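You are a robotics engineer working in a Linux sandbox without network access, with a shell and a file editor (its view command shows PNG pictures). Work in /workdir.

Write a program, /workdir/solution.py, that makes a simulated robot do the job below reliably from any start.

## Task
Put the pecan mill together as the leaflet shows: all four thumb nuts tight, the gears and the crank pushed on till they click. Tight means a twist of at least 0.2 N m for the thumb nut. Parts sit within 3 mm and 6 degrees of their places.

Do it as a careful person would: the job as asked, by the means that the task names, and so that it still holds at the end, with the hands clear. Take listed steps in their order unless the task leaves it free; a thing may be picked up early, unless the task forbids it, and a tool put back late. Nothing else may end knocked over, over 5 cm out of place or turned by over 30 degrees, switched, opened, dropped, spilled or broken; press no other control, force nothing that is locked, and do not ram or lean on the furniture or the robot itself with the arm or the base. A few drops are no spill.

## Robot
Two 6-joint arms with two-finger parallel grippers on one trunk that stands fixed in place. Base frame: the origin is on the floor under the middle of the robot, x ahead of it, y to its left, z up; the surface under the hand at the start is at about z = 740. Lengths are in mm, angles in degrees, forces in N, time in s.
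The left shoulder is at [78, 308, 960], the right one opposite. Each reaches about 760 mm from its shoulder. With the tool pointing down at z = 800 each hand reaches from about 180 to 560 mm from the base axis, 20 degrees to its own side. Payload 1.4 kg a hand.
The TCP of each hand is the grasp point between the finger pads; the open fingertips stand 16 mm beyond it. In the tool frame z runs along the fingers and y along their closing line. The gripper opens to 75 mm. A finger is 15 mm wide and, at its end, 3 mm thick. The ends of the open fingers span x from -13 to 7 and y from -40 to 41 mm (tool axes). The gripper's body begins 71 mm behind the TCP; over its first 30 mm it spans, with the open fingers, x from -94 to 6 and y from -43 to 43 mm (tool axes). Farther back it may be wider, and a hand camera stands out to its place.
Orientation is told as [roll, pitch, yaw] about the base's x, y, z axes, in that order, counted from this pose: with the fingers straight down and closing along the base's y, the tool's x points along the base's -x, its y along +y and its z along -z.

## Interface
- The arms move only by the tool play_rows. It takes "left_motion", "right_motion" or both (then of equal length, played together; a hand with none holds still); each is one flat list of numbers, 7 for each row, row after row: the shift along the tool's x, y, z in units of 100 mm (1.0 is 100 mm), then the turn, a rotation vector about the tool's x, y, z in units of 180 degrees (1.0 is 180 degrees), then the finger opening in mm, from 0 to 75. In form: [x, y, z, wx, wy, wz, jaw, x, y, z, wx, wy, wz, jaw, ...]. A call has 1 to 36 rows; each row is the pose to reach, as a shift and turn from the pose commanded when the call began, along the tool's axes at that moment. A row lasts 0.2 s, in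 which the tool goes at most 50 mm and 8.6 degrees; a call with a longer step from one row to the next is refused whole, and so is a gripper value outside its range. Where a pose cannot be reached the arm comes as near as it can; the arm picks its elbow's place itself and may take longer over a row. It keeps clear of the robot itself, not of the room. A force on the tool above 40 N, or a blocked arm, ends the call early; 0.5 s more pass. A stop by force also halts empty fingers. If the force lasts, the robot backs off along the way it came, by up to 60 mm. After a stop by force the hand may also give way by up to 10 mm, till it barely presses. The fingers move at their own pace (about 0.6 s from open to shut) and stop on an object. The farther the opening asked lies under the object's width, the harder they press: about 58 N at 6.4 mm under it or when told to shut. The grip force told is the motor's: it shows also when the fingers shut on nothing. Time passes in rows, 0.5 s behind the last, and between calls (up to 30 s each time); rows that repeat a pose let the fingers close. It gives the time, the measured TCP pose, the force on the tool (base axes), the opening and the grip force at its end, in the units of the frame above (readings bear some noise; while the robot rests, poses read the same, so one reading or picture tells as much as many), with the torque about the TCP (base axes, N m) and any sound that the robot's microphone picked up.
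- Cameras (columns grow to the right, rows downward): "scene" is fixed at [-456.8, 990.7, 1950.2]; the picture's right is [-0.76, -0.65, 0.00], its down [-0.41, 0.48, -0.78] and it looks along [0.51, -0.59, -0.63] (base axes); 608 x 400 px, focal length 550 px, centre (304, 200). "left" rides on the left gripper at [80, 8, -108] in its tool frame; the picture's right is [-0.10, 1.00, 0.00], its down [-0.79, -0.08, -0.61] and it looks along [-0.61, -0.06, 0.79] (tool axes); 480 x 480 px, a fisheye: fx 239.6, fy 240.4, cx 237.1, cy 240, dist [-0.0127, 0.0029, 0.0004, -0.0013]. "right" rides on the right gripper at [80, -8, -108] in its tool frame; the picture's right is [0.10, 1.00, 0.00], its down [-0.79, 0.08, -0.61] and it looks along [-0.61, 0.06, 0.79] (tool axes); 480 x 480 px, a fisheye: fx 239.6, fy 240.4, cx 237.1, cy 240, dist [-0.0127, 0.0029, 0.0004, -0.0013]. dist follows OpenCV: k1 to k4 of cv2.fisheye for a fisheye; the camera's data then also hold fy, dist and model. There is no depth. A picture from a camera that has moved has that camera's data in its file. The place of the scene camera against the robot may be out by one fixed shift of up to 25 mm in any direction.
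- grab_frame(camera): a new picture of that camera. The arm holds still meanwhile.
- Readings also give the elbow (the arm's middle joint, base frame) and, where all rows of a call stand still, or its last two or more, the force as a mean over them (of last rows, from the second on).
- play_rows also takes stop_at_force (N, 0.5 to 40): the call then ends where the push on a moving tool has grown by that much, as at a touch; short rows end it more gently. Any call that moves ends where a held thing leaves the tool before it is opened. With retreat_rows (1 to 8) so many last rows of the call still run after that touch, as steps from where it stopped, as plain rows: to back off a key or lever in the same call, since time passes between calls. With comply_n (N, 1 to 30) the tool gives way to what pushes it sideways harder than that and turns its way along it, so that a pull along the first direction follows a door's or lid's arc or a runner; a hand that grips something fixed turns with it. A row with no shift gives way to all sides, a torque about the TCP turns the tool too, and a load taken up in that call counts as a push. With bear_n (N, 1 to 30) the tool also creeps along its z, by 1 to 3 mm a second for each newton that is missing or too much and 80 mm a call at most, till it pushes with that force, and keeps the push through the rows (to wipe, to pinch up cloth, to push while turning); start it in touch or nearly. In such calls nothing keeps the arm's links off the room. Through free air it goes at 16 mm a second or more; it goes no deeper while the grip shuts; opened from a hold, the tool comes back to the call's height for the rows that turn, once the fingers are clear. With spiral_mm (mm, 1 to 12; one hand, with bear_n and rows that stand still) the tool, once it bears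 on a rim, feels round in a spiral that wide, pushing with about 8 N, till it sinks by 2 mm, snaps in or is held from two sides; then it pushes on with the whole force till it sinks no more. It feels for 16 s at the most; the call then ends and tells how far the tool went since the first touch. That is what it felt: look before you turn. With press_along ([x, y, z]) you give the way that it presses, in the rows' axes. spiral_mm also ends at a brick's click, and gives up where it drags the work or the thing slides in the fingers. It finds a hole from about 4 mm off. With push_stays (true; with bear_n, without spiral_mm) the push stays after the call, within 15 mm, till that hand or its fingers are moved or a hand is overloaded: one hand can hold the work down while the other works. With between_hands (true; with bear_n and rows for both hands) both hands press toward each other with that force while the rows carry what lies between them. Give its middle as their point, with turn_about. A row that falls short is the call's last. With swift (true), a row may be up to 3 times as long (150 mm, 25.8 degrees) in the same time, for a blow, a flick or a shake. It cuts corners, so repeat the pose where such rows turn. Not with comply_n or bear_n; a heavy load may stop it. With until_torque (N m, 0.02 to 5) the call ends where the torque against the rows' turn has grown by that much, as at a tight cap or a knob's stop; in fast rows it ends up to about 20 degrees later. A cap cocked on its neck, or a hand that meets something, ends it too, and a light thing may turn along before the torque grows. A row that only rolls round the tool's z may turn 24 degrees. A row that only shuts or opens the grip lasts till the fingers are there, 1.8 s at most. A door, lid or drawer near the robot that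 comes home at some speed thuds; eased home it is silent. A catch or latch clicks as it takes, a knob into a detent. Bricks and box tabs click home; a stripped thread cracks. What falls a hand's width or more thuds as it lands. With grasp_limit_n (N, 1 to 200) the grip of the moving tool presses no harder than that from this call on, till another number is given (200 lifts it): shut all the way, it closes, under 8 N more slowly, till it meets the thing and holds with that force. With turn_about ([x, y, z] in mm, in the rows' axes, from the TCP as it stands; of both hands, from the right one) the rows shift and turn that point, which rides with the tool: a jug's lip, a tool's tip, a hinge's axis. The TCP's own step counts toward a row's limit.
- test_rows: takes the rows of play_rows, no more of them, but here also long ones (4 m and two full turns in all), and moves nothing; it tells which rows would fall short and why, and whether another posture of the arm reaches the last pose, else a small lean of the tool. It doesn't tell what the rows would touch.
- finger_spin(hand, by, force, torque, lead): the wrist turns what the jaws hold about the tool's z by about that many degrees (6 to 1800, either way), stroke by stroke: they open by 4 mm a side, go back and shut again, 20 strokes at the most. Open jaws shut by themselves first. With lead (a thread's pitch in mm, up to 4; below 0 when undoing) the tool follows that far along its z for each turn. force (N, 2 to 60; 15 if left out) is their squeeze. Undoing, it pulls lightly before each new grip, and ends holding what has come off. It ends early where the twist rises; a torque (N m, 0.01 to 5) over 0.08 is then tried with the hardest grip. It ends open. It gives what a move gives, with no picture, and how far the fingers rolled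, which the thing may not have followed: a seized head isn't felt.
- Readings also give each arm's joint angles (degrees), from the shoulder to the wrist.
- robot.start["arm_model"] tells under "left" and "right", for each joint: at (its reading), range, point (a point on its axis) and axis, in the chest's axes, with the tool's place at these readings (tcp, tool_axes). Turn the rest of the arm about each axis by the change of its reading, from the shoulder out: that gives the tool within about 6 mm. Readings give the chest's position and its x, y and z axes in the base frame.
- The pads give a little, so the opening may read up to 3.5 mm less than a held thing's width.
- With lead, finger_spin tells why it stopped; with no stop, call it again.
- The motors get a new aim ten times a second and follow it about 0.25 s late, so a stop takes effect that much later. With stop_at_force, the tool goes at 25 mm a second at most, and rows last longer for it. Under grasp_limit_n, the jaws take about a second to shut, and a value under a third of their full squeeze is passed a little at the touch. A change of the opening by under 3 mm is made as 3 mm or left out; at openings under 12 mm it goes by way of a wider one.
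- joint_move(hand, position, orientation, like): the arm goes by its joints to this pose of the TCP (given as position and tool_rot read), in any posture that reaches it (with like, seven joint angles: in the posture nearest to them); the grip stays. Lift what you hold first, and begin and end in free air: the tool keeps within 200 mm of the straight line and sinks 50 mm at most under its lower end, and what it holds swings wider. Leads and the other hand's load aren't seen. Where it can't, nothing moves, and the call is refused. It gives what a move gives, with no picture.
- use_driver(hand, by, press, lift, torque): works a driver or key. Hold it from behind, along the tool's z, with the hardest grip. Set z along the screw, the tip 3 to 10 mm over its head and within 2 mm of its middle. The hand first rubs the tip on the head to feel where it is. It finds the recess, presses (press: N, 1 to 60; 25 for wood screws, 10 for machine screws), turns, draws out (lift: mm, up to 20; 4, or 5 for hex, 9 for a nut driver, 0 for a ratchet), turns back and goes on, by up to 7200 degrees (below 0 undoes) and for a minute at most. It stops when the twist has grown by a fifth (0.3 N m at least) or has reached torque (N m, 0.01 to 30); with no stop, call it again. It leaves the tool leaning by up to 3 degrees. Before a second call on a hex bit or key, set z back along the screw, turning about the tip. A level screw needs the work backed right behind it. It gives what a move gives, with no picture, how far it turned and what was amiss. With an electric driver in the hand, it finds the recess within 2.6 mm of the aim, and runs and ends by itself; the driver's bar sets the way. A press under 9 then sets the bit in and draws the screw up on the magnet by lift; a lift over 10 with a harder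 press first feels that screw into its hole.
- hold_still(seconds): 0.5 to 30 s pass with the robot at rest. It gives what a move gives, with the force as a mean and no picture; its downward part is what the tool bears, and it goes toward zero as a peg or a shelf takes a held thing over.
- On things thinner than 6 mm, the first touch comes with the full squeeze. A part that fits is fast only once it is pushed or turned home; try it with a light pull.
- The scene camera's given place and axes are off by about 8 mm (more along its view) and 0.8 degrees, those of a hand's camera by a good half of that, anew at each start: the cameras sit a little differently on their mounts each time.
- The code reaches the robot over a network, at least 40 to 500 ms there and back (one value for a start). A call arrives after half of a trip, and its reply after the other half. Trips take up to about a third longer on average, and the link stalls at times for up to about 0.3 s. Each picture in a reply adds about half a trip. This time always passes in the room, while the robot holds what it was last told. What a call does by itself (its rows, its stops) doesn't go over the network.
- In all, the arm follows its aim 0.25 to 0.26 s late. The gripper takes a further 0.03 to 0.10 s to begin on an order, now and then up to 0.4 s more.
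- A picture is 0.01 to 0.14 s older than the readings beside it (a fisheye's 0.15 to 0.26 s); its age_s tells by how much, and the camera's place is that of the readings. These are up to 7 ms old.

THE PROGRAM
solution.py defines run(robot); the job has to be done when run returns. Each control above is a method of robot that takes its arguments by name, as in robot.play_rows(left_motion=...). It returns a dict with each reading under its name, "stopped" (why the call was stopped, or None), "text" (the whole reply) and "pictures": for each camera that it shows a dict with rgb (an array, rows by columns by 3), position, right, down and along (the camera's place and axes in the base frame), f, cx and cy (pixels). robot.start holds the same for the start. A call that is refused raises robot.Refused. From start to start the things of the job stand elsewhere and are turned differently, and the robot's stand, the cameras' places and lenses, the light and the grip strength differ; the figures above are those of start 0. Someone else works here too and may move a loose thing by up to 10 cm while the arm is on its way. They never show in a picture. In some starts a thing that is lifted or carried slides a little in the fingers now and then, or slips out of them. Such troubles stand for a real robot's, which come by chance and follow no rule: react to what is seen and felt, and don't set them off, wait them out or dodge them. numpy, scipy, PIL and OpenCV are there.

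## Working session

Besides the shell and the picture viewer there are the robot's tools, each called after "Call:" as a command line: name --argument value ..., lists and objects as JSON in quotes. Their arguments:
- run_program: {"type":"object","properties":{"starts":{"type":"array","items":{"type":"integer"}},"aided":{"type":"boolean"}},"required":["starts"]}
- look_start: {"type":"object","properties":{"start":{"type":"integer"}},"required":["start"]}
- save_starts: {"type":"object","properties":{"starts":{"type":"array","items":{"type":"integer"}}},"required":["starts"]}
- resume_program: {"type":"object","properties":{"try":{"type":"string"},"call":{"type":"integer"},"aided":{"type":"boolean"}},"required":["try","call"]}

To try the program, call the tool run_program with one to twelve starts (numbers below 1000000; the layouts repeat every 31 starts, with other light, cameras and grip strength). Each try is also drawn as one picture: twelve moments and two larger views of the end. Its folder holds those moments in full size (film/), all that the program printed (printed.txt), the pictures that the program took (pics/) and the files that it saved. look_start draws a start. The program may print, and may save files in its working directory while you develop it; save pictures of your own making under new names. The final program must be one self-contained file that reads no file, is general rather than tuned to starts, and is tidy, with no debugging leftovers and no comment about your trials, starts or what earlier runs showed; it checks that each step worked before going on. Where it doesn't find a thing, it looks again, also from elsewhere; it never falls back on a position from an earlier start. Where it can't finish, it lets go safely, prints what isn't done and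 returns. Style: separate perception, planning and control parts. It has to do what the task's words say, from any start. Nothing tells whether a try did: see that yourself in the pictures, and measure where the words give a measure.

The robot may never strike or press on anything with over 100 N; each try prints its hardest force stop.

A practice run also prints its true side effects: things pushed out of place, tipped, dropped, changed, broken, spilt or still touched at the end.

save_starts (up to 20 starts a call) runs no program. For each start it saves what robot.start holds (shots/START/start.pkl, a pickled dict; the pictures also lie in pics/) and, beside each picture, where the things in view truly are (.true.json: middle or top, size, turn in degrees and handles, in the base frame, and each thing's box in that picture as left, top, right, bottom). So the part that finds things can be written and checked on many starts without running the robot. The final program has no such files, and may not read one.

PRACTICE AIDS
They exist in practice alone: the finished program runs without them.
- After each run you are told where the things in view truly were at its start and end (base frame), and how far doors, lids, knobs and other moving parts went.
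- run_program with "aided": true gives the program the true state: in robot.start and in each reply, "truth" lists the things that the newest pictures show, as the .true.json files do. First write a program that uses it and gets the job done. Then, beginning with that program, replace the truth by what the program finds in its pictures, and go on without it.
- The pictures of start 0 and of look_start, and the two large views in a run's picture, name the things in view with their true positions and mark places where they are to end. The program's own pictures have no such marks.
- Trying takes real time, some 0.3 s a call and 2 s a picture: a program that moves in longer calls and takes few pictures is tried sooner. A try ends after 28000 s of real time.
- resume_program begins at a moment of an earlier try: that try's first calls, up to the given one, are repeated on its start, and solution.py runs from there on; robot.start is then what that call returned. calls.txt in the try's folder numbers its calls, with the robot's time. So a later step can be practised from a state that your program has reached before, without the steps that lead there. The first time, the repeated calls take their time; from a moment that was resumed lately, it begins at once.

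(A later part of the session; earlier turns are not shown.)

```bash
cd /workdir; cat src/00_head.py src/10_geometry.py src/20_shapes.py src/25_parts.py
```

```text
"""Puts the pecan mill together as its leaflet shows."""

from collections import namedtuple
from functools import cached_property, lru_cache

import cv2
import numpy as np
from scipy.spatial import ConvexHull
from scipy.spatial.transform import Rotation
# ---------------------------------------------------------------- geometry

X, Y, Z = np.eye(3)


def unit(v):
    v = np.asarray(v, float)
    return v / (np.linalg.norm(v, axis=-1, keepdims=True) + 1e-12)


def turn(axis, degrees):
    """Rotation matrix about an axis."""
    return Rotation.from_rotvec(unit(axis) * np.radians(degrees)).as_matrix()


def pose(position=(0, 0, 0), rotation=None):
    t = np.eye(4)
    t[:3, 3] = position
    if rotation is not None:
        t[:3, :3] = rotation
    return t


def shift(x=0.0, y=0.0, z=0.0):
    return pose((x, y, z))


def spin(axis, degrees):
    return pose(rotation=turn(axis, degrees))


def inv(t):
    return np.linalg.inv(t)


def apply(t, points):
    return np.asarray(points, float) @ t[:3, :3].T + t[:3, 3]


def step_pose(step):
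    """Pose from six numbers: a shift in mm and a rotation vector in degrees."""
    return pose(step[:3], Rotation.from_rotvec(np.radians(step[3:])).as_matrix())


def pose_step(t):
    twisted = (t[..., [2, 0, 1], [1, 2, 0]] - t[..., [1, 2, 0], [2, 0, 1]]) / 2
    angle = np.arctan2(np.linalg.norm(twisted, axis=-1), (np.einsum("...ii", t) - 2) / 2)
    return np.concatenate([t[..., :3, 3], np.degrees(angle)[..., None] * unit(twisted + 1e-9)], axis=-1)


def gap(a, b):
    """Distance and angle between two poses."""
    step = pose_step(inv(a) @ b)
    return np.linalg.norm(step[..., :3], axis=-1), np.linalg.norm(step[..., 3:], axis=-1)


def blend(a, b, share):
    return a @ step_pose(pose_step(inv(a) @ b) * share)


def skew(v):
    return np.array([[0, -v[2], v[1]], [v[2], 0, -v[0]], [-v[1], v[0], 0]])


def adjoint(t):
    """Carries a small step from the axes of pose t into the axes that t is given in."""
    r = t[:3, :3]
    return np.block([[r, np.radians(1) * skew(t[:3, 3]) @ r], [np.zeros((3, 3)), r]])


def spread(*sigmas):
    return np.diag(np.square(np.array(sigmas, float)))


def flat_pose(x, y, yaw, z=0.0):
    return pose((x, y, z), turn(Z, yaw))


def yaw_of(t):
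    return np.degrees(np.arctan2(t[1, 0] - t[0, 1], t[0, 0] + t[1, 1]))


def heading(v):
    return np.degrees(np.arctan2(v[1], v[0]))


def wrap(degrees, period=360.0):
    return (degrees + period / 2) % period - period / 2
# ---------------------------------------------------------------- shapes

class Piece:
    """A convex solid (its face planes), with its sharp edges and its round limbs."""

    def __init__(self, corners=None, edges=(), limbs=(), paint=None):
        self.paint = paint
        self.corners = np.zeros((0, 3)) if corners is None else np.array(corners, float)
        self.edges = np.array(edges, float).reshape(-1, 2, 3)
        self.limbs = np.array(limbs, float).reshape(-1, 8)

    def planes(self):
        faces = ConvexHull(self.corners).equations
        return faces[np.unique(faces.round(4) + 0.0, axis=0, return_index=True)[1]]

    def moved(self, t):
        limbs = np.c_[apply(t, self.limbs[:, :3]), self.limbs[:, 3:6] @ t[:3, :3].T, self.limbs[:, 6:]]
        return Piece(apply(t, self.corners), apply(t, self.edges), limbs, self.paint)


def painted(paint, *pieces):
    return [Piece(piece.corners, piece.edges, piece.limbs, paint) for piece in pieces]


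def loop(points):
    return list(zip(points, np.roll(points, -1, axis=0)))


def prism(foot, top):
    return Piece(list(foot) + list(top), loop(foot) + loop(top) + list(zip(foot, top)))


def box(xs, ys, zs):
    plan = [(xs[0], ys[0]), (xs[1], ys[0]), (xs[1], ys[1]), (xs[0], ys[1])]
    return prism(*[[(x, y, z) for x, y in plan] for z in zs])


def circle(radius, z, count=24, centre=(0, 0), arc=(0, 360)):
    angles = np.radians(np.linspace(*arc, count + 1))
    return np.c_[centre[0] + radius * np.cos(angles), centre[1] + radius * np.sin(angles), np.full(count + 1, z)]


def line(points):
    """An edge that belongs to no solid of its own, such as the rim of a hole."""
    return Piece(edges=list(zip(points[:-1], points[1:])))


def barrel(radius, zs, centre=(0, 0), top_radius=None, rims=(True, True)):
    """A cylinder or a cone's stump along z."""
    radii = (radius, radius if top_radius is None else top_radius)
    count = int(np.clip(3 * max(radii), 12, 48))
    edges = [e for r, z, rim in zip(radii, zs, rims) if rim for e in line(circle(r, z, count, centre)).edges]
    rungs = max(1, round(abs(zs[1] - zs[0]) / 3))
    slope = (radii[1] - radii[0]) / (zs[1] - zs[0])
    limbs = [(*centre, zs[0] + (zs[1] - zs[0]) * s, 0, 0, 1, radii[0] + (radii[1] - radii[0]) * s, slope)
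             for s in (np.arange(rungs) + 0.5) / rungs]
    return Piece(np.vstack([circle(r, z, 12, centre)[:-1] for r, z in zip(radii, zs)]), edges, limbs)


class Shape:
    """A rigid thing made of pieces: it tells what it hides and where its edges run."""

    def __init__(self, pieces, pitch=3.0):
        self.pieces = pieces
        solids = [p.planes() for p in pieces if len(p.corners)]
        self.planes = np.vstack(solids)
        self.first = np.cumsum([0] + [len(s) for s in solids[:-1]])
        self.corners = np.vstack([p.corners for p in pieces])
        self.centre = (self.corners.min(0) + self.corners.max(0)) / 2
        self.radius = np.linalg.norm(self.corners - self.centre, axis=1).max()
        self.limbs = np.vstack([p.limbs for p in pieces])
        self.edges = np.vstack([p.edges for p in pieces])
        spans = self.edges[:, 1] - self.edges[:, 0]
        counts = np.maximum(1, np.round(np.linalg.norm(spans, axis=1) / pitch)).astype(int)
        index = np.repeat(np.arange(len(counts)), counts)
        share = (np.arange(len(index)) - (np.cumsum(counts) - counts)[index] + 0.5) / counts[index]
        points, tangents = self.edges[index, 0] + spans[index] * share[:, None], unit(spans[index])
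        marks = np.concatenate([np.full(len(p.edges), not len(p.corners)) for p in pieces])[index]
        keep = marks | self._creased(points, tangents) if len(points) else marks
        self.points, self.tangents, self.index, self.share = points[keep], tangents[keep], index[keep], share[keep]

    def _creased(self, points, tangents):
        """False where an edge is buried in another piece or lies flush with it."""
        u = unit(np.cross(tangents, (0.31, 0.57, 0.76)))
        v = np.cross(tangents, u)
        angles = np.linspace(0, 2 * np.pi, 24, endpoint=False)
        filled = np.mean([self.depth(points + 0.3 * (np.cos(a) * u + np.sin(a) * v)) < 1e-6 for a in angles], axis=0)
        return (abs(filled - 0.5) > 0.05) & (filled < 0.93)

    def depth(self, points):
        """About the distance of points from the shape; below zero inside."""
        heights = points @ self.planes[:, :3].T + self.planes[:, 3]
        return np.maximum.reduceat(heights, self.first, axis=1).min(axis=1)

    def hides(self, points, eye, margin=-0.15):
        """Which points lie behind the shape, grown by the margin, as seen from the eye."""
        there = points @ self.planes[:, :3].T + self.planes[:, 3] - margin
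        here = self.planes[:, :3] @ eye + self.planes[:, 3] - margin
        rate = there - here
        cut = -here / np.where(abs(rate) < 1e-9, 1e-9, rate)
        enter = np.maximum.reduceat(np.where(rate < 0, cut, 0.0), self.first, axis=1)
        leave = np.minimum.reduceat(np.where(rate >= 0, cut, 1.0), self.first, axis=1)
        return (np.maximum(enter, 0) < np.minimum(leave, 1)).any(axis=1)

    def outline(self, eye):
        """Points and tangents of all edges and limbs, for an eye given in the shape's axes."""
        centre, axis, radius, slope = np.split(self.limbs, [3, 6, 7], axis=1)
        along = np.sum((eye - centre) * axis, axis=1, keepdims=True)
        across = eye - centre - along * axis
        cosine = (radius + slope * along) / (np.linalg.norm(across, axis=1, keepdims=True) + 1e-9)
        seen = abs(cosine[:, 0]) < 0.95
        points, tangents = [self.points], [self.tangents]
        for side in (1, -1):
            out = cosine * unit(across) + side * np.sqrt(np.maximum(0, 1 - cosine ** 2)) * np.cross(axis, unit(across))
            points.append((centre + radius * out)[seen])
            tangents.append(unit(axis + slope * out)[seen])
        return np.vstack(points), np.vstack(tangents)
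# ---------------------------------------------------------------- the kit and the hand
# The mill's axes: origin on the bench under the rollers' gap, x along the mill, -y to its front, z up.

TABLE = 740.0
FLOOR, SILL, TOP, STUD_TOP = 5.5, 89.3, 149.4, 169.2
SLOT_Y, AXLE_X, AXLE_Z, PLATE = 44.0, 20.0, 114.2, 4.0
STUDS = [(x, y) for y in (44.0, -44.0) for x in (-74.0, 74.0)]
LEVEL = spin(X, 90)  # lays a z axis level, pointing to the front
SIGNS = (1, -1)


def frame_pieces():
    pieces = [box((-100, 100), (-76, 64), (2, FLOOR)), box((-40, 40), (-53, -35), (54.5, SILL)),
              box((-40, 40), (35, 53), (FLOOR, SILL))]
    for i in SIGNS:
        pieces.append(box((i * 44, i * 50), (-35, 35), (FLOOR, TOP)))
        for j in SIGNS:
            pieces += [box((i * 40, i * 88), (j * 35, j * 53), (FLOOR, TOP)),
                       box((i * 34.7, i * 40), (j * 49.5, j * 53), (SILL, TOP)),
                       box((i * 34.7, i * 40), (j * 35, j * 38.5), (SILL, TOP))]
    return pieces + [barrel(2.7, (TOP, STUD_TOP), stud) for stud in STUDS]


def bearing_pieces(paint, height, notched_on_top):
    notched, plain, sense = (height, 0, -1) if notched_on_top else (0, height, 1)
    arcs = [circle(5.6, 0, 6, (x, notched), (0, 180 * sense))[:, :2] for x in (AXLE_X, -AXLE_X)]
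    face = np.vstack([(-39, plain), (39, plain), (39, notched), *arcs, (-39, notched), (-39, plain)])
    edges = [line(np.insert(face, 1, y, axis=1)) for y in (-5, 5)]
    edges += [line([(x, -5, z), (x, 5, z)]) for x, z in face[:-1] if abs(z - notched) < 0.1 or z == plain]
    return [Piece(box((-39, 39), (-5, 5), (0, height)).corners, paint=paint)] + edges


def box_pieces():
    walls = [box((-35.5, 35.5), ys, (2, 42)) for ys in ((-41, -37.8), (54.8, 58))]
    walls += [box((i * 32.3, i * 35.5), (-37.8, 54.8), (2, 42)) for i in SIGNS]
    knob = [barrel(3.2, (41, 50), (0, 21)).moved(LEVEL), barrel(7.5, (50, 58.3), (0, 21)).moved(LEVEL)]
    return painted("wooden", box((-35.5, 35.5), (-41, 58), (0, 2)), *walls) + painted("brass", *knob)


def roller_pieces(paint, crank_end):
    shaft = [barrel(4.8, (-53, -32.4), rims=(True, False)), barrel(4.8, (32.4, 55), rims=(False, False)),
             barrel(3.9, (55, 73), rims=(False, not crank_end))] + [barrel(2.9, (73, 90), rims=(False, True))] * crank_end
    return [piece.moved(LEVEL) for piece in painted(paint, barrel(18, (-32.4, 32.4))) + painted("grey", *shaft)]


def cradle_pieces():
    """What the rollers lie on, in the axes of either roller."""
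    return [box((-20, 20), (i * 38, i * 49), (-29, -3)) for i in SIGNS]


def sheet(xs, ys, zs):
    """A thin slab, of which only the upper edges show."""
    slab = box(xs, ys, zs)
    return Piece(slab.corners, slab.edges[4:8])


def hopper_pieces():
    def strip(half, z):
        return np.array([(-half, -half, z), (half, -half, z), (half - 3.2, 3.2 - half, z), (3.2 - half, 3.2 - half, z)])

    walls = [prism(strip(29, PLATE), strip(39.1, 59.5)).moved(spin(Z, 90 * k)) for k in range(4)]
    holes = [line(circle(3.6, PLATE, 12, stud)) for stud in STUDS] + [line(circle(19.7, PLATE))]
    return painted("grey", sheet((-88, 88), (-53, 53), (0, PLATE)), *walls) + holes


def guard_pieces():
    bars = [sheet((-25, 25), (y - 2, y + 2), (0, 4)).moved(spin(Z, a)) for y in (-23, 0, 23) for a in (0, 90)]
    return painted("white", barrel(6.8, (27.5, 44.5)), barrel(2.9, (4, 27.5)), *bars)


def lid_pieces():
    return painted("brown", barrel(12, (25, 36)), barrel(6.4, (13, 25))) + [box((-41, 41), (-41, 41), (8.5, 13))]


def gear_pieces(paint):
    return painted(paint, barrel(18.5, (0, 9)), barrel(9.9, (9, 20))) + [line(circle(3.9, 20, 12)), line(circle(21, 9, 40))]


def nut_pieces():
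    return painted("black", barrel(12.8, (5, 17))) + [line(circle(2.8, 17, 12))]


def crank_pieces():
    handle = barrel(6.5, (4.5, 29), (0, -59), 10.2, (True, False)), barrel(10.2, (29, 46), (0, -59), 7.8, (False, True))
    return painted("brown", *handle) + painted("grey", barrel(10.6, (0, 16)), box((-6.3, 6.3), (-64, 0), (0.5, 4.5)))


# A finger's sections, in tool axes: z, its sloping back's x, its straight front's x, its thickness.
FINGER = [(15.5, -6, 5, 2.6), (8, -12.5, 6.5, 2.8), (0, -19.3, 7, 3.9), (-10, -25.7, 7, 5.4), (-20, -32.1, 7, 8.6),
          (-30, -40.6, 7, 13), (-40, -49.3, 7, 17.2), (-50, -61.1, 7, 21.3), (-60, -80, 7, 23.7)]


@lru_cache(maxsize=64)
def hand_shape(jaw):
    """The fingers at an opening and the gripper's body, as the hand's own camera sees them."""
    pieces = [Piece(box((-94, 7), (-50, 50), (-101, -62)).corners)]
    for side in SIGNS:
        rings = [np.array([(front, side * (jaw / 2 + relief), z), (front, side * (jaw / 2 + thick), z),
                           (back, side * (jaw / 2 + relief + 2), z), (back, side * (jaw / 2 + relief), z)])
                 for z, back, front, thick in FINGER for relief in [max(0, -20 - z) / 20]]
        pieces += [Piece(np.vstack(pair)) for pair in zip(rings, rings[1:])]
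        pieces += [line([r[1] for r in rings[:-1]]), line([r[3] for r in rings[:-2]]), line(rings[0][:2])]
    return Shape(pieces, 1.5)


FRAME = Shape(frame_pieces(), 4.0)
CHEST = Shape([Piece(box((60, 155), (y, y + 110), (825, 895)).corners) for y in range(-440, 440, 110)])
```

```bash
cd /workdir; cat src/30_vision.py src/40_arms.py
```

```text
# ---------------------------------------------------------------- perception: pictures and edge fitting

def camera_pose(picture):
    axes = np.column_stack([picture[k] for k in ("right", "down", "along")])
    return pose(picture["position"], Rotation.from_matrix(axes).as_matrix())


def pixel_grid(columns, rows):
    return np.dstack(np.meshgrid(np.arange(columns), np.arange(rows)))


class View:
    """One picture of a hand's fisheye. Points are given in the camera's axes: right, down, along."""

    def __init__(self, picture, arm, width):
        self.rgb = cv2.GaussianBlur(np.asarray(picture["rgb"], np.uint8), (0, 0), 0.7)
        self.focal = np.array([picture["f"], picture["fy"]])
        self.centre = np.array([picture["cx"], picture["cy"]])
        self.dist = picture["dist"]
        self.size = np.array(self.rgb.shape[1::-1])
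        self.arm, self.joints = arm, solve(arm.side, camera_pose(picture) @ inv(arm.told_mount))
        self.fingers = hand_shape(round(width))

    @property
    def camera(self):
        return self.arm.tool(self.joints) @ self.arm.mount

    @property
    def hand(self):
        """The hand as a screen: a shape, its place in the camera's axes, and a margin."""
        return self.fingers, inv(self.arm.mount), 1.5

    @cached_property
    def open_sight(self):
        """The pixels that lie within the lens's circle and are not taken by the hand."""
        mask = cv2.dilate(silhouette(self, *self.hand[:2]), np.ones((7, 7))) == 0
        pixels = pixel_grid(*self.size)
        return mask & self.covers(pixels) & (self.rays(pixels) @ self.arm.mount[2, :3] > 0.2)

    def on_plane(self, pixels, z=TABLE):
        """Where the rays of pixels meet a level plane; far away for rays that do not."""
        camera = self.camera
        rays = self.rays(pixels) @ camera[:3, :3].T
        return camera[:3, 3] + rays * ((z - camera[2, 3]) / np.minimum(rays[..., 2:], -0.02))

    @cached_property
    def _tint(self):
        red, green, blue = np.moveaxis(np.log(np.float32(self.rgb) + 8), 2, 0)
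        tint = np.dstack([(red + green + blue) / 3, red - green, blue - green])
        coarse, spots = tint[::4, ::4], self.on_plane(pixel_grid(*self.size)[::4, ::4])
        bench = self.open_sight[::4, ::4] & (abs(spots[..., 0] - 550) < 400) & (abs(spots[..., 1]) < 900)
        like = bench & (abs(coarse[..., 1] - 0.27) < 0.22) & (coarse[..., 2] < -0.12)
        wood = np.median(coarse[like | (like.sum() < 50)], axis=0)
        for blur in (14, 7):
            weight = np.float32(bench * np.exp(-0.5 * np.sum(((coarse - wood) / (0.35, 0.05, 0.08)) ** 2, axis=2)))[..., None]
            wood = cv2.GaussianBlur(coarse * weight, (0, 0), blur) + 0.02 * wood
            wood /= cv2.GaussianBlur(weight, (0, 0), blur)[..., None] + 0.02
        return np.int8(np.clip(60 * (tint - cv2.resize(wood, tuple(self.size))), -127, 127))

    def tint(self, window):
        """How much lighter, redder and bluer than the bench's wood around it each pixel is (logarithms)."""
        return self._tint[window] / np.float32(60)

    def _stretch(self, angle):
        return np.polyval(list(self.dist[::-1]) + [1], angle * angle)

    def project(self, points):
        off = np.hypot(points[..., 0], points[..., 1]) + 1e-9
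        angle = np.minimum(np.arctan2(off, points[..., 2]), 1.5)
        return self.centre + self.focal * points[..., :2] * (angle * self._stretch(angle) / off)[..., None]

    def rays(self, pixels):
        flat = (np.asarray(pixels, float) - self.centre) / self.focal
        off = np.linalg.norm(flat, axis=-1, keepdims=True) + 1e-9
        angle = off
        for _ in range(4):
            angle = off / self._stretch(angle)
        return np.concatenate([flat / off * np.sin(angle), np.cos(angle)], axis=-1)

    def covers(self, pixels, border=4):
        inside = np.all((pixels > border) & (pixels < self.size - 1 - border), axis=-1)
        return inside & (np.linalg.norm((pixels - self.centre) / self.focal, axis=-1) < 1.05)

    def sample(self, pixels, image=None):
        pixels = np.asarray(pixels, np.float32)
        grid = pixels.reshape(pixels.shape[0], -1, 2)
        image = self.rgb if image is None else image
        values = cv2.remap(image, grid[..., 0], grid[..., 1], cv2.INTER_LINEAR, borderMode=cv2.BORDER_REPLICATE)
        return np.float32(values).reshape(pixels.shape[:-1] + image.shape[2:])


def visible_edges(view, shape, place, screens=()):
    """The edge points of a shape at a place (camera axes) that neither it nor the screens hide."""
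    eye = inv(place)[:3, 3]
    points, tangents = shape.outline(eye)
    keep = view.covers(view.project(apply(place, points)))
    keep &= abs(np.sum(unit(points - eye) * tangents, axis=1)) < 0.97
    keep[keep] = ~shape.hides(points[keep], eye)
    for screen, at, margin in screens:
        there = inv(at)
        keep[keep] = ~screen.hides(apply(there @ place, points[keep]), there[:3, 3], margin)
    return points[keep], tangents[keep]


def edge_geometry(view, place, points, tangents):
    """Pixels of edge points, the edges' normals there, and how a step of the shape moves them along these."""
    seen = apply(place, points)
    pixels = view.project(seen)
    rates = np.stack([(view.project(seen + 0.01 * place[:3, k]) - pixels) / 0.01 for k in range(3)], axis=-1)
    along = unit(np.einsum("nij,nj->ni", rates, tangents))
    normals = np.c_[-along[:, 1], along[:, 0]]
    pull = np.einsum("ni,nij->nj", normals, rates)
    return pixels, normals, np.c_[pull, np.radians(1) * np.cross(points, pull)]


def edge_strength(view, pixels, normals, reach):
    """Colour contrast across each edge point at half-pixel offsets along its normal."""
    offsets = np.arange(-2 * reach - 2, 2 * reach + 3) / 2
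    along = np.c_[normals[:, 1], -normals[:, 0]]
    lines = pixels[:, None] + normals[:, None] * offsets[None, :, None]
    colours = sum(view.sample(lines + k * along[:, None]) for k in (-1.5, 0, 1.5)) / 3
    change = np.linalg.norm(colours[:, 4:] - colours[:, :-4], axis=-1)
    level = np.linalg.norm(colours.mean(axis=1), axis=-1, keepdims=True)
    return offsets[2:-2], change / (0.5 * level + 40)


def find_edges(view, pixels, normals, reach):
    """For each edge point the offsets of the three strongest picture edges near it, and their weights."""
    offsets, strength = edge_strength(view, pixels, normals, reach)
    before, middle, after = strength[:, :-2], strength[:, 1:-1], strength[:, 2:]
    peaks = np.where((middle > before) & (middle >= after), middle, 0.0)
    best = np.argsort(-peaks, axis=1)[:, :3]
    rows = np.arange(len(pixels))[:, None]
    fine = 0.25 * (before - after) / np.minimum(before - 2 * middle + after, -1e-6)
    weight = np.clip((peaks[rows, best] - 0.04) / 0.16, 0, None)
    return offsets[1:-1][best] + np.clip(fine[rows, best], -0.25, 0.25), np.minimum(weight, weight ** 0.3)


Fit = namedtuple("Fit", "place score count info")


def fit_shape(view, shape, guess, doubt, screens=(), reaches=(10, 6, 3, 2), start=None):
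    """Moves a shape from a guessed place (camera axes; doubt: its covariance) onto the picture's edges."""
    place = guess if start is None else start
    prior = np.linalg.inv(doubt)
    for reach in reaches:
        points, tangents = visible_edges(view, shape, place, screens)
        if len(points) < 8:
            return Fit(guess, 0.0, 0, np.zeros((6, 6)))
        pixels, normals, rates = edge_geometry(view, place, points, tangents)
        offsets, weights = find_edges(view, pixels, normals, reach)
        drift, step = pose_step(inv(guess) @ place), np.zeros(6)
        trust = min(1.0, 40 / len(points))
        for width in np.geomspace(0.6 * reach, max(0.5, 0.2 * reach), 6):
            misses = offsets - (rates @ step)[:, None]
            votes = weights * np.exp(-0.5 * (misses / width) ** 2)
            votes /= votes.sum(axis=1, keepdims=True) + 0.2
            scale = trust / (0.6 * width) ** 2
            info = scale * rates.T @ (rates * votes.sum(axis=1)[:, None])
            step += np.linalg.solve(info + prior, scale * rates.T @ (votes * misses).sum(axis=1) - prior @ (drift + step))
        place = place @ step_pose(step)
    misses = offsets - (rates @ step)[:, None]
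    score = np.mean(np.max(np.minimum(weights, 1) * np.exp(-0.5 * (misses / 0.8) ** 2), axis=1))
    return Fit(place, score, len(points), info)


def silhouette(view, shape, place, pieces=None):
    """The part of the picture that a shape, or some pieces of it, cover."""
    mask = np.zeros(tuple(view.size[::-1]), np.uint8)
    for piece in shape.pieces if pieces is None else pieces:
        if len(piece.corners):
            points = apply(place, np.vstack([piece.corners, piece.edges.mean(axis=1)]))
            if points[:, 2].min() > 5:
                cv2.fillConvexPoly(mask, cv2.convexHull(np.round(8 * view.project(points)).astype(np.int32)), 1, shift=3)
    return mask


def swing(view, place, shape, by):
    """The place that a shape has if the camera is turned till it shows so many pixels farther."""
    ray = unit(apply(place, shape.centre))
    aim = view.rays(view.project(ray) + by)
    return pose(rotation=Rotation.from_rotvec(np.cross(ray, aim)).as_matrix()) @ place


def slide_onto(view, shape, place, evidence, reach):
    """Slides a shape across the picture to where it covers the most evidence (1 for it, -1 against it)."""
    mask = silhouette(view, shape, place)
    x, y, w, h = cv2.boundingRect(mask)
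    if not w:
        return place, 0.0
    window = cv2.getRectSubPix(evidence, (w + 2 * reach, h + 2 * reach), (x + (w - 1) / 2, y + (h - 1) / 2))
    _, best, _, at = cv2.minMaxLoc(cv2.matchTemplate(window, np.float32(mask[y:y + h, x:x + w]), cv2.TM_CCORR))
    return swing(view, place, shape, np.array(at) - reach), best


def contrast_maps(rgb):
    """For eight directions, how surely each pixel lies on an edge across that direction."""
    level = 0.5 * np.linalg.norm(rgb, axis=2) + 40
    across, down = [cv2.Sobel(rgb, -1, *axis, scale=0.25) for axis in ((1, 0), (0, 1))]
    xx, xy, yy = [np.sum(a * b, axis=2) / level ** 2 for a, b in ((across, across), (across, down), (down, down))]
    along = [c * c * xx + 2 * c * s * xy + s * s * yy for c, s in circle(1, 0, 8, arc=(0, 180))[:-1, :2]]
    maps = np.sqrt(np.maximum(np.float32(along), 0))
    return [cv2.GaussianBlur(m, (0, 0), 1.0) for m in np.clip((maps - np.roll(maps, 4, axis=0) - 0.02) / 0.15, 0, 1)]


def likely_shifts(view, shape, place, screens, reach, count=3):
    """The places, slid across the picture by up to so many pixels, where a shape's edges meet the most contrast, and how much."""
    points, tangents = visible_edges(view, shape, place, screens)
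    if len(points) < 8:
        return [(place, 0.0)]
    every = len(points) // 150 + 1
    pixels, normals, _ = edge_geometry(view, place, points[::every], tangents[::every])
    pixels = np.round(pixels).astype(int)
    low, span = pixels.min(axis=0), 2 * reach + 1
    maps = contrast_maps(view.sample(pixel_grid(*np.ptp(pixels, axis=0) + span) + low - reach))
    turns = np.round(np.arctan2(normals[:, 1], normals[:, 0]) / np.pi * len(maps)).astype(int) % len(maps)
    sums = sum(maps[k][y:y + span, x:x + span] for k, (x, y) in zip(turns, pixels - low))
    peaks = np.argwhere(sums >= cv2.dilate(sums, np.ones((5, 5))))
    return [(swing(view, place, shape, (x - reach, y - reach)), sums[y, x] / len(pixels))
            for y, x in peaks[np.argsort(-sums[tuple(peaks.T)])[:count]]]


def search_shape(view, shape, guess, doubt, screens, reach):
    """Fits a shape that may show up to so many pixels away from where it is guessed."""
    starts = [place for place, _ in likely_shifts(view, shape, guess, screens, reach, 1 + reach // 8)]
    return max((fit_shape(view, shape, guess, doubt, screens, (4, 3, 2), start) for start in starts), key=lambda fit: fit.score)
# ---------------------------------------------------------------- the arms: kinematics and calibration

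SIDES = {"left": 1, "right": -1}
OPEN = 75.0
LIMITS = np.array([[-148, 173], [-88, 118], [2, 175], [-88, 88], [2, 178], [-118, 118]], float)
UPPER_ARM, FOREARM, FOREARM_BEND, WRIST, TOOL_OUT, TOOL_ASIDE = 264.0, 252.24, np.radians(13.76), 74.0, 166.0, 44.0


def arm_base(side):
    return np.array([60.0, 300.0 * side, 960.0])


def chain(side, joints):
    """For joint angles: the places of shoulder, elbow, wrist bend and wrist centre, and the tool's pose."""
    swing_, shoulder, elbow, bend, wave, roll = np.moveaxis(np.radians(joints), -1, 0)[..., None]
    out = np.cos(swing_) * X - side * np.sin(swing_) * Y

    def lean(angle):
        return out * np.sin(angle) + Z * np.cos(angle)

    pitch = shoulder + elbow + bend
    links = np.cumsum([arm_base(side) + 20 * out, UPPER_ARM * lean(shoulder),
                       FOREARM * lean(shoulder + elbow - FOREARM_BEND), WRIST * lean(pitch)], axis=0)
    z = lean(pitch) * np.sin(wave) - side * np.cross(Z, out) * np.cos(wave)
    x = lean(pitch + np.pi / 2)
    x = x * np.cos(roll) - side * np.cross(z, x) * np.sin(roll)
    tool = np.zeros(x.shape[:-1] + (4, 4))
    tool[..., :3, :] = np.stack([x, np.cross(z, x), z, links[3] + TOOL_OUT * z + TOOL_ASIDE * x], axis=-1)
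    tool[..., 3, 3] = 1
    return np.moveaxis(links, 0, -2), tool


def solve(side, tool):
    """Joint angles for tool poses; not a number where the arm is too short."""
    x, z = tool[..., :3, 0], tool[..., :3, 2]
    wrist = tool[..., :3, 3] - TOOL_OUT * z - TOOL_ASIDE * x - arm_base(side)
    out = unit(wrist * (1, 1, 0))
    pitch = np.arctan2(np.sum(z * out, -1), z[..., 2]) % (2 * np.pi)
    wave = np.arccos(np.clip(-side * np.sum(z * np.cross(Z, out), -1), -1, 1))
    u, v = np.sum(wrist * out, -1) - 20 - WRIST * np.sin(pitch), wrist[..., 2] - WRIST * np.cos(pitch)
    cosine = (u * u + v * v - UPPER_ARM ** 2 - FOREARM ** 2) / (2 * UPPER_ARM * FOREARM)
    fold = np.arccos(np.where(abs(cosine) <= 1, cosine, np.nan))
    shoulder = np.arctan2(u, v) - np.arctan2(FOREARM * np.sin(fold), UPPER_ARM + FOREARM * np.cos(fold))
    elbow = fold + FOREARM_BEND
    x0 = out * np.cos(pitch)[..., None] - Z * np.sin(pitch)[..., None]
    roll = np.arctan2(np.sum(np.cross(x0, x) * z, -1), np.sum(x0 * x, -1))
    swing_ = np.arctan2(-side * out[..., 1], out[..., 0])
    return np.degrees(np.stack([swing_, shoulder, elbow, pitch - shoulder - elbow, wave, -side * roll], axis=-1))


def leeway(joints):
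    """Degrees left to the nearest joint limit or to the stretched elbow."""
    room = np.minimum(joints - LIMITS[:, 0], LIMITS[:, 1] - joints)
    room[..., 2] = np.minimum(room[..., 2], (joints[..., 2] - 18) / 2)
    return np.nan_to_num(room.min(axis=-1), nan=-99.0)


def jacobian(side, joints):
    """Shift (m) and turn (rad) of the tool, in base axes, for each radian of each joint."""
    tools = chain(side, joints + np.vstack([np.zeros(6), 0.01 * np.eye(6)]))[1]
    turns = Rotation.from_matrix(tools[1:, :3, :3] @ tools[0, :3, :3].T).as_rotvec()
    return np.c_[(tools[1:, :3, 3] - tools[0, :3, 3]) / 1000, turns].T / np.radians(0.01)


class Arm:
    """Where a hand truly is for given readings. Its errors: joint offsets, two sags and a step of the tool."""

    EXPECTED = np.r_[0, -0.3, -1.6, 0, 0, 0, 0.25, 1.4, np.zeros(6)]
    DOUBT = np.r_[1.5, 1.5, 1.5, 2.5, 2.5, 2.5, 0.15, 0.5, 1.0, 0.7, 1.0, 0.2, 0.2, 0.3]

    def __init__(self, side, mount):
        self.side, self.errors = side, self.EXPECTED.copy()
        self.told_mount = self.mount = mount

    @staticmethod
    def _offsets(joints, errors):
        angles = np.radians(np.cumsum(joints[..., 1:4], axis=-1))
        fore = np.sin(angles[..., 1] - FOREARM_BEND) + 0.5 * np.sin(angles[..., 2]) * np.sin(np.radians(joints[..., 4]))
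        offsets = np.zeros(joints.shape) + errors[:6]
        offsets[..., 1] += errors[6] * (1.5 * np.sin(angles[..., 0]) + fore)
        offsets[..., 2] += errors[7] * fore
        return offsets

    def tool(self, joints, errors=None):
        errors = self.errors if errors is None else errors
        return chain(self.side, joints + self._offsets(joints, errors))[1] @ step_pose(errors[8:])

    def joints(self, tool):
        true = solve(self.side, tool @ inv(step_pose(self.errors[8:])))
        return true - self._offsets(true - self._offsets(true, self.errors), self.errors)


def camera_doubt(place, millimetres, degrees):
    """The doubt about a thing's place, in its own axes, that comes from a doubt about the camera's."""
    carry = adjoint(inv(place))
    return carry @ spread(*[millimetres] * 3, *[degrees] * 3) @ carry.T


def bench_doubt(place, sideways, upward, yaw, tilt=0.3):
    """The doubt, in its own axes, about the place of a thing that lies on the bench."""
    carry = adjoint(pose(rotation=place[:3, :3].T))
    return carry @ spread(sideways, sideways, upward, tilt, tilt, yaw) @ carry.T


def fit_noise(fit):
    """The doubt that a fit leaves, in the thing's axes: a thing's size tells its distance only roughly."""
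    ray = inv(fit.place)[:3, 3]
    noise = inv(fit.info + 1e-4 * np.eye(6)) + camera_doubt(fit.place, 0.7, 0.2)
    noise[:3, :3] += np.outer(ray, ray) * (0.012 if fit.count > 300 else 0.04) ** 2
    return noise


def merge(place, doubt, measures):
    """The likeliest place for a guess and for measured places, each with its doubt; outliers count less."""
    steps = np.array([pose_step(inv(place) @ seen) for seen, _ in measures])
    weights, step = inv(np.array([noise for _, noise in measures])), np.zeros(6)
    for slack in (1e4, 100, 20, 10):
        counted = weights / (1 + np.einsum("ni,nij,nj->n", steps - step, weights, steps - step) / slack)[:, None, None]
        step = np.linalg.solve(inv(doubt) + counted.sum(axis=0), np.einsum("nij,nj->i", counted, steps))
    return place @ step_pose(step)


class Landmark:
    """A thing at rest on the bench. Sightings may still shift it and turn it about the upright."""

    def __init__(self, place, height_doubt=0.3):
        self.first, self.step, self.doubt = place, np.zeros(4), np.array([40, 40, height_doubt, 15])

    def moved(self, step):
        return pose(self.first[:3, 3] + step[:3], turn(Z, step[3]) @ self.first[:3, :3])

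    @property
    def place(self):
        return self.moved(self.step)


Sighting = namedtuple("Sighting", "arm joints landmark place weight")


class Calibration:
    """Fits both arms' errors and the landmarks' places to all sightings so far."""

    def __init__(self, arms):
        self.arms, self.sightings = list(arms), []
        self.doubts = {arm: spread(*Arm.DOUBT) for arm in arms}

    def add(self, view, landmark, fit):
        self.sightings.append(Sighting(view.arm, view.joints, landmark, fit.place, inv(fit_noise(fit))))

    def forget(self, landmark):
        self.sightings = [s for s in self.sightings if s.landmark is not landmark]

    @staticmethod
    def _cameras(arm, joints):
        """A camera's poses for the arm's errors as they are, and with each of them a little greater."""
        trials = arm.errors + 0.01 * np.eye(len(arm.errors) + 1)[:, 1:]
        return np.array([arm.tool(joints, errors) for errors in trials]) @ arm.mount

    def solve(self, rounds=2):
        marks = list(dict.fromkeys(s.landmark for s in self.sightings))
        size = len(Arm.DOUBT)
        firm = np.concatenate([Arm.DOUBT] * 2 + [mark.doubt for mark in marks]) ** -2.0
        for _ in range(rounds):
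            drift = np.concatenate([arm.errors - Arm.EXPECTED for arm in self.arms] + [mark.step for mark in marks])
            normal, pull = np.diag(firm), -firm * drift
            places = np.array([[mark.moved(mark.step + d) for d in 0.01 * np.eye(5)[:, 1:]] for mark in marks])
            for k, arm in enumerate(self.arms):
                seen = [s for s in self.sightings if s.arm is arm]
                if not seen:
                    continue
                which = np.array([marks.index(s.landmark) for s in seen])
                cameras = self._cameras(arm, np.array([s.joints for s in seen])) @ np.array([s.place for s in seen])
                there = inv(places[which]).swapaxes(0, 1)
                misses = pose_step(np.concatenate([there[0] @ cameras, there[1:] @ cameras[0]]))
                rates = ((misses[0] - misses[1:]) / 0.01).swapaxes(0, 1)
                for s, index, miss, rate in zip(seen, which, misses[0], rates):
                    columns = np.r_[k * size:(k + 1) * size, 2 * size + 4 * index + np.arange(4)]
                    weighed = rate @ s.weight / (1 + miss @ s.weight @ miss / 10)
                    normal[np.ix_(columns, columns)] += weighed @ rate.T
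                    pull[columns] += weighed @ miss
            doubt = inv(normal)
            step = doubt @ pull
            for k, arm in enumerate(self.arms):
                own = slice(k * size, (k + 1) * size)
                arm.errors, self.doubts[arm] = arm.errors + step[own], doubt[own, own]
            for mark, change in zip(marks, step[2 * size:].reshape(-1, 4)):
                mark.step = mark.step + change

    def doubt(self, view, place):
        """The doubt, in its own axes, about where a thing at a known place shows in a picture."""
        seen = inv(self._cameras(view.arm, view.joints)) @ place
        rates = pose_step(inv(seen[0]) @ seen[1:]) / 0.01
        return rates.T @ self.doubts[view.arm] @ rates + camera_doubt(seen[0], 0.8, 0.3)
```

```bash
cd /workdir; cat src/42_bench.py src/43_finder.py
```

```text
# ---------------------------------------------------------------- perception: the mill and the parts on the bench

def fit_mount(view):
    """Finds how a camera sits on its hand, from a picture of the open fingers."""
    told = inv(view.arm.told_mount)
    doubt = camera_doubt(told, 6, 0.35)
    return max((fit_shape(view, view.fingers, told, doubt, (), (14, 10, 6, 3, 2, 2), shift(z=z) @ told) for z in (-10, 0, 10)),
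               key=lambda fit: fit.score)


def redness(view):
    red, green, _ = np.moveaxis(np.float32(view.rgb), 2, 0)
    return np.clip(((red - green) / (red + green + 12) - 0.25) * 10, -1, 1) * view.open_sight


def bench_grid(pitch, z=TABLE, low=(100, -720), high=(900, 720)):
    return np.stack(np.meshgrid(np.arange(low[0], high[0], pitch), np.arange(low[1], high[1], pitch), z, indexing="ij"), -1)


def spot_mill(views):
    """The spot on the bench above which all pictures show the most red, and how surely they do."""
    grid = bench_grid(12, TABLE + np.array([30, 70, 110]))
    votes = sum(view.sample(view.project(apply(inv(view.camera), grid)), redness(view)) for view in views)
    votes = cv2.GaussianBlur(votes.mean(axis=2) / len(views), (0, 0), 3)
    best = np.unravel_index(votes.argmax(), votes.shape)
    return grid[best][0] * (1, 1, 0) + TABLE * Z, votes[best]


def upright(place, z=TABLE):
    return flat_pose(*place[:2, 3], yaw_of(place), z)


def outline_mill(views, spot):
    """The frame's place at which its outline covers the red of the pictures best, but for a half turn."""
    evidence = [redness(view) for view in views]

    def judge(place):
        slid = [slide_onto(view, FRAME, inv(view.camera) @ place, red, 36) for view, red in zip(views, evidence)]
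        moved = np.median([(view.camera @ seen)[:3, 3] for view, (seen, _) in zip(views, slid)], axis=0)
        return sum(cover for _, cover in slid), flat_pose(*moved[:2], yaw_of(place), TABLE)

    place = pose(spot)
    for turns in (range(0, 180, 15), (-8, -4, 0, 4, 8)):
        place = max((judge(place @ spin(Z, a)) for a in turns), key=lambda found: found[0])[1]
    return place


def fit_mill(view, place, doubt, screens=(), search=True):
    """Fits the frame in one picture, near a place on the bench."""
    guess, screens = inv(view.camera) @ place, [view.hand, *screens]
    best = fit_shape(view, FRAME, guess, doubt, screens, (6, 4, 3, 2))
    for roll in (0, -4, 4) if search else ():
        if best.score < 0.55:
            start = slide_onto(view, FRAME, pose(rotation=turn(guess[:3, 3], roll)) @ guess, redness(view), 40)[0]
            best = max(best, fit_shape(view, FRAME, guess, doubt, screens, (12, 8, 5, 3, 2, 2), start), key=lambda f: f.score)
    return best


def find_mill(views, spot, calibration):
    """The frame as a landmark; its sightings calibrate the arms. None if the pictures do not show it."""
    rough, doubt = outline_mill(views, spot), spread(25, 25, 25, 5, 5, 6)
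    trials = [[fit_mill(view, rough @ spin(Z, a), doubt) for view in views] for a in (0, 180)]
    fits = max(trials, key=lambda fits: sum(fit.score ** 2 for fit in fits))
    good = [(view, fit) for view, fit in zip(views, fits) if fit.score > 0.4]
    if len(good) < 3:
        return None
    mill = Landmark(upright(good[0][0].camera @ good[0][1].place))
    for view, fit in good:
        calibration.add(view, mill, fit)
    calibration.solve(5)
    return mill
# ---------------------------------------------------------------- perception: finding parts

PAINTS = ("grey", "silver", "black", "white", "blue", "brass", "brown", "wooden")
LAYERS = np.array([4.0, 13.0, 22.0, 31.0, 42.0])
CELL = 4.0


def ramp(value, zero, one):
    return np.clip((value - zero) / (one - zero), 0, 1)


def paint_maps(view, window=np.s_[:, :]):
    """For each pixel and each of the paints, how well they agree: from 0 to 255."""
    light, red, blue = cv2.split(view.tint(window))
    rgb = np.float32(view.rgb[window]) + 8
    bluish = np.maximum(ramp(blue, 0.4, 0.55), ramp(rgb[..., 2] / rgb[..., 0], 1.1, 1.3) * ramp(red, -0.15, -0.25))
    grey = ramp(blue, 0.05, 0.15) * ramp(blue, 0.55, 0.42) * ramp(red, -0.01, -0.08)
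    black = np.maximum(grey * ramp(light, 0.0, -0.35), ramp(light, -0.7, -1.1) * ramp(blue, -0.3, -0.1) * ramp(red, 0.25, 0.1))
    white = ramp(blue, 0.02, 0.11) * (1 - bluish) * ramp(red, 0.01, -0.05) * ramp(light, -0.7, -0.25)
    brown = ramp(red + 0.55 * blue, 0.02, 0.06) * ramp(light, -0.05, -0.2) * ramp(red, 0.35, 0.25) * ramp(blue, -0.2, -0.08)
    wooden = ramp(abs(light), 0.12, 0.35) * ramp(blue, 0.13, 0.06) * ramp(blue, -0.6, -0.4) * ramp(red, 0.4, 0.3)
    return np.uint8(255 * np.dstack([grey, grey, black, white, bluish, ramp(blue, -0.3, -0.55), brown, wooden]))


def sight_lines(view, screens):
    """The pixels that are taken neither by the hand nor by the screens (shapes with their places on the bench)."""
    mask, there = view.open_sight.copy(), inv(view.camera)
    for shape, place in screens:
        mask &= silhouette(view, shape, there @ place) == 0
    return mask


@lru_cache(maxsize=None)
def stencils(kind, rest):
    """For each turn of a lying part, weights on the cells round it: for its paints inside it, against them beside it."""
    place, period = kind.rests[rest]
    half = int(np.hypot(*apply(place, kind.shape.corners)[:, :2].T).max() / CELL) + 5
    grid = np.stack(np.meshgrid(*[CELL * np.arange(-half, half + 1)] * 2, LAYERS, indexing="ij"), axis=-1)
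    coats = {paint: Shape([Piece(p.corners) for p in kind.shape.pieces if p.paint == paint])
             for paint in {p.paint for p in kind.shape.pieces} - {None}}
    found = {}
    for yaw in np.arange(0, max(period, 1), 15 if half < 22 else 10):
        points = apply(inv(spin(Z, yaw) @ place), grid.reshape(-1, 3))
        found[yaw] = []
        for paint, coat in coats.items():
            depth = coat.depth(points).reshape(grid.shape[:-1])
            inside = ramp(depth, 1.5, -1.5)
            beside = (depth.min(axis=2, keepdims=True) > 7) & (depth < 15) & inside.any(axis=(0, 1))
            weights = (inside / inside.sum() - beside / beside.sum()) / len(coats)
            found[yaw] += [(PAINTS.index(paint), layer, np.float32(weights[..., layer]))
                           for layer in range(len(LAYERS)) if weights[..., layer].any()]
    return found


Guess = namedtuple("Guess", "score kind place usual")


class PaintVotes:
    """For cells above a stretch of the bench, the share of the pictures that show each paint there."""

    def __init__(self, views, screens, low=(100, -720), high=(900, 720)):
        self.grid = bench_grid(CELL, TABLE + LAYERS, low, high).astype(np.float32)
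        votes, seen = np.zeros(self.grid.shape[:-1] + (len(PAINTS),), np.float32), np.float32(0.02)
        for view in views:
            points = apply(np.float32(inv(view.camera)), self.grid)
            pixels = view.project(points)
            weight = view.sample(pixels, np.uint8(sight_lines(view, screens)))
            weight *= (250 / np.linalg.norm(points, axis=-1)) ** 4
            votes += weight[..., None] * view.sample(pixels, paint_maps(view))
            seen = seen + weight
        self.shares = np.ascontiguousarray((votes / (255 * seen[..., None])).transpose(3, 2, 0, 1))

    def guesses(self, kind, count):
        """The likeliest spots for a kind of part; for each the ways that it may lie there, the best first."""
        ways = [(rest, yaw) for rest in range(len(kind.rests)) for yaw in stencils(kind, rest)]
        scores = np.array([sum(cv2.filter2D(self.shares[paint, layer], -1, weights)
                               for paint, layer, weights in stencils(kind, rest)[yaw]) for rest, yaw in ways])
        best = scores.max(axis=0)
        peaks = np.argwhere((best >= cv2.dilate(best, np.ones((9, 9)))) & (best > 0.1))
        for i, j in peaks[np.argsort(-best[tuple(peaks.T)])[:count]]:
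            near = np.s_[max(i - 4, 0):i + 5, max(j - 4, 0):j + 5]
            spots = self.grid[near][:, :, 0, :2].reshape(-1, 2)
            guesses = [Guess(score[near].max(), kind, flat_pose(*spots[score[near].argmax()], yaw, TABLE) @ kind.rests[rest].place,
                             rest == 0)
                       for (rest, yaw), score in zip(ways, scores)]
            yield sorted((g for g in guesses if g.score > 0.6 * best[i, j]), key=lambda g: -g.score)


def screens_for(view, things):
    there = inv(view.camera)
    return [view.hand] + [(shape, there @ place, 1.0) for shape, place in things]


def near_things(things, spot, reach=170):
    return [(shape, place) for shape, place in things if np.linalg.norm(apply(place, shape.centre) - spot) < shape.radius + reach]


def best_views(views, shape, place, things, count):
    """The pictures that show a thing the largest and least hidden."""
    points = apply(place, shape.centre + 0.6 * (shape.corners[::len(shape.corners) // 8] - shape.centre))
    rated = []
    for view in views:
        camera = view.camera
        clear = view.sample(view.project(apply(inv(camera), points)), np.uint8(view.open_sight))[:] > 0
        for screen, at in things:
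            clear &= ~screen.hides(apply(inv(at), points), apply(inv(at), camera[:3, 3]), 3.0)
        rated.append(clear.mean() ** 2 / np.linalg.norm(camera[:3, 3] - points.mean(axis=0)))
    return [views[k] for k in np.argsort(rated)[::-1][:count] if rated[k] > 1 / 900]


def paint_match(view, shape, place, screens):
    """By how much more a shape's paints show within its outline than round it."""
    whole = silhouette(view, shape, place)
    window = cv2.dilate(whole, np.ones((13, 13)))
    x, y, w, h = cv2.boundingRect(window)
    crop, sight = np.s_[y:y + h, x:x + w], view.open_sight.copy()
    for screen, at, _ in screens[1:]:
        sight &= (silhouette(view, screen, at) == 0) | (at[2, 3] > place[2, 3])
    around = (window > cv2.dilate(whole, np.ones((5, 5))))[crop] & sight[crop]
    if not around.any():
        return 0.0
    maps, matches = paint_maps(view, crop) / 255, []
    for paint in {p.paint for p in shape.pieces} - {None}:
        within = (silhouette(view, shape, place, [p for p in shape.pieces if p.paint == paint]) & sight)[crop] > 0
        if within.any():
            shown = maps[..., PAINTS.index(paint)]
            matches.append(shown[within].mean() - shown[around].mean())
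    return np.mean(matches or [0.0])


Find = namedtuple("Find", "score kind place sightings")


def measure(kind, start, views, screens, calibration):
    """Fits a lying part in several pictures at once, and rates how well it matches them: above 1 is a match."""
    shape, place = kind.shape, start
    doubts = [calibration.doubt(view, start) for view in views]
    for reach, sideways, yaw in ((9, 6, 6), (4, 1.5, 1.5)):
        loose = bench_doubt(place, sideways, min(sideways, kind.lift), yaw)
        fits = [search_shape(view, shape, inv(view.camera) @ place, doubt + loose, hidden, reach)
                for view, doubt, hidden in zip(views, doubts, screens)]
        measures = [(view.camera @ fit.place, (fit_noise(fit) + doubt) / (fit.score + 0.01) ** 2)
                    for view, fit, doubt in zip(views, fits, doubts)]
        place = merge(start, bench_doubt(start, 20, kind.lift, 20, 0.02), measures)
        if np.mean(sorted(fit.score for fit in fits)[-3:]) < 0.55 * kind.pass_mark:
            return Find(0.0, kind, start, [])
    best = sorted(zip(views, fits, screens), key=lambda seen: -seen[1].score)[:3]
    score = np.mean([fit.score + 0.3 * paint_match(view, shape, fit.place, hidden) for view, fit, hidden in best])
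    return Find(score / kind.pass_mark, kind, place, list(zip(views, fits)))


def examine(guesses, views, things, calibration):
    """Tries the ways that a part may lie at a spot against the edges in the best pictures."""
    kind, spot = guesses[0].kind, guesses[0].place
    things = near_things(things, spot[:3, 3])
    views = best_views(views, kind.shape, spot, things, 5)
    if len(views) < 2:
        return Find(0.0, kind, spot, [])
    screens = [screens_for(view, things) for view in views]

    def promise(guess):
        return 0.5 * guess.score + 0.05 * guess.usual + np.mean([
            likely_shifts(view, kind.shape, inv(view.camera) @ guess.place, hidden, 9, 1)[0][1]
            for view, hidden in zip(views[:3], screens)])

    rivals, finds = sorted(guesses[:24], key=promise, reverse=True) if len(guesses) > 1 else guesses, []
    while rivals and len(finds) < 3 and (not finds or finds[0][0].score > 0):
        finds.append((measure(kind, rivals[0].place, views, screens, calibration), rivals[0]))
        rivals = [g for g in rivals if gap(g.place, finds[-1][1].place @ kind.turns)[1].min() > 40]
    return max(finds, key=lambda tried: tried[0].score * (1 + 0.04 * tried[1].usual))[0]


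def overlaps(kind, place, things):
    core = apply(place, kind.shape.centre + 0.7 * (kind.balls[:, :3] - kind.shape.centre))
    return any(np.mean(shape.depth(apply(inv(at), core)) < 7) > 0.3 for shape, at in near_things(things, place[:3, 3], 60))


def find_parts(kind, count, votes, views, things, calibration):
    """Up to so many parts of a kind, apart from the things that are known."""
    finds = []
    for guesses in votes.guesses(kind, 8 + 4 * count):
        taken = things + [(kind.shape, find.place) for find in finds if find.score > 1.08]
        if len(taken) == len(things) + count:
            break
        if not overlaps(kind, guesses[0].place, taken):
            finds.append(examine(guesses, views, taken, calibration))
    chosen = []
    for find in sorted(finds, key=lambda find: -find.score):
        if find.score > 1 and not overlaps(kind, find.place, things + [(kind.shape, other.place) for other in chosen]):
            chosen.append(find)
    return chosen[:count]


def bare_share(views, screens):
    """For each cell of the bench, the share of the pictures that show nothing but wood there."""
    grid = bench_grid(CELL)[:, :, 0]
    votes, seen = 0.0, 0.02
    for view in views:
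        light, red, blue = cv2.split(view.tint(np.s_[:, :]))
        rough = cv2.morphologyEx(light, cv2.MORPH_GRADIENT, np.ones((3, 3)))
        bare = ramp(rough, 0.22, 0.12) * ramp(abs(blue + 0.05), 0.2, 0.13) * ramp(abs(red + 0.5 * blue), 0.07, 0.04)
        points = apply(inv(view.camera), grid)
        pixels = view.project(points)
        weight = view.sample(pixels, np.uint8(sight_lines(view, screens))) * np.minimum(1, 330 / np.linalg.norm(points, axis=-1)) ** 4
        votes, seen = votes + weight * view.sample(pixels, cv2.erode(bare, np.ones((3, 3)))), seen + weight
    return votes / seen
```

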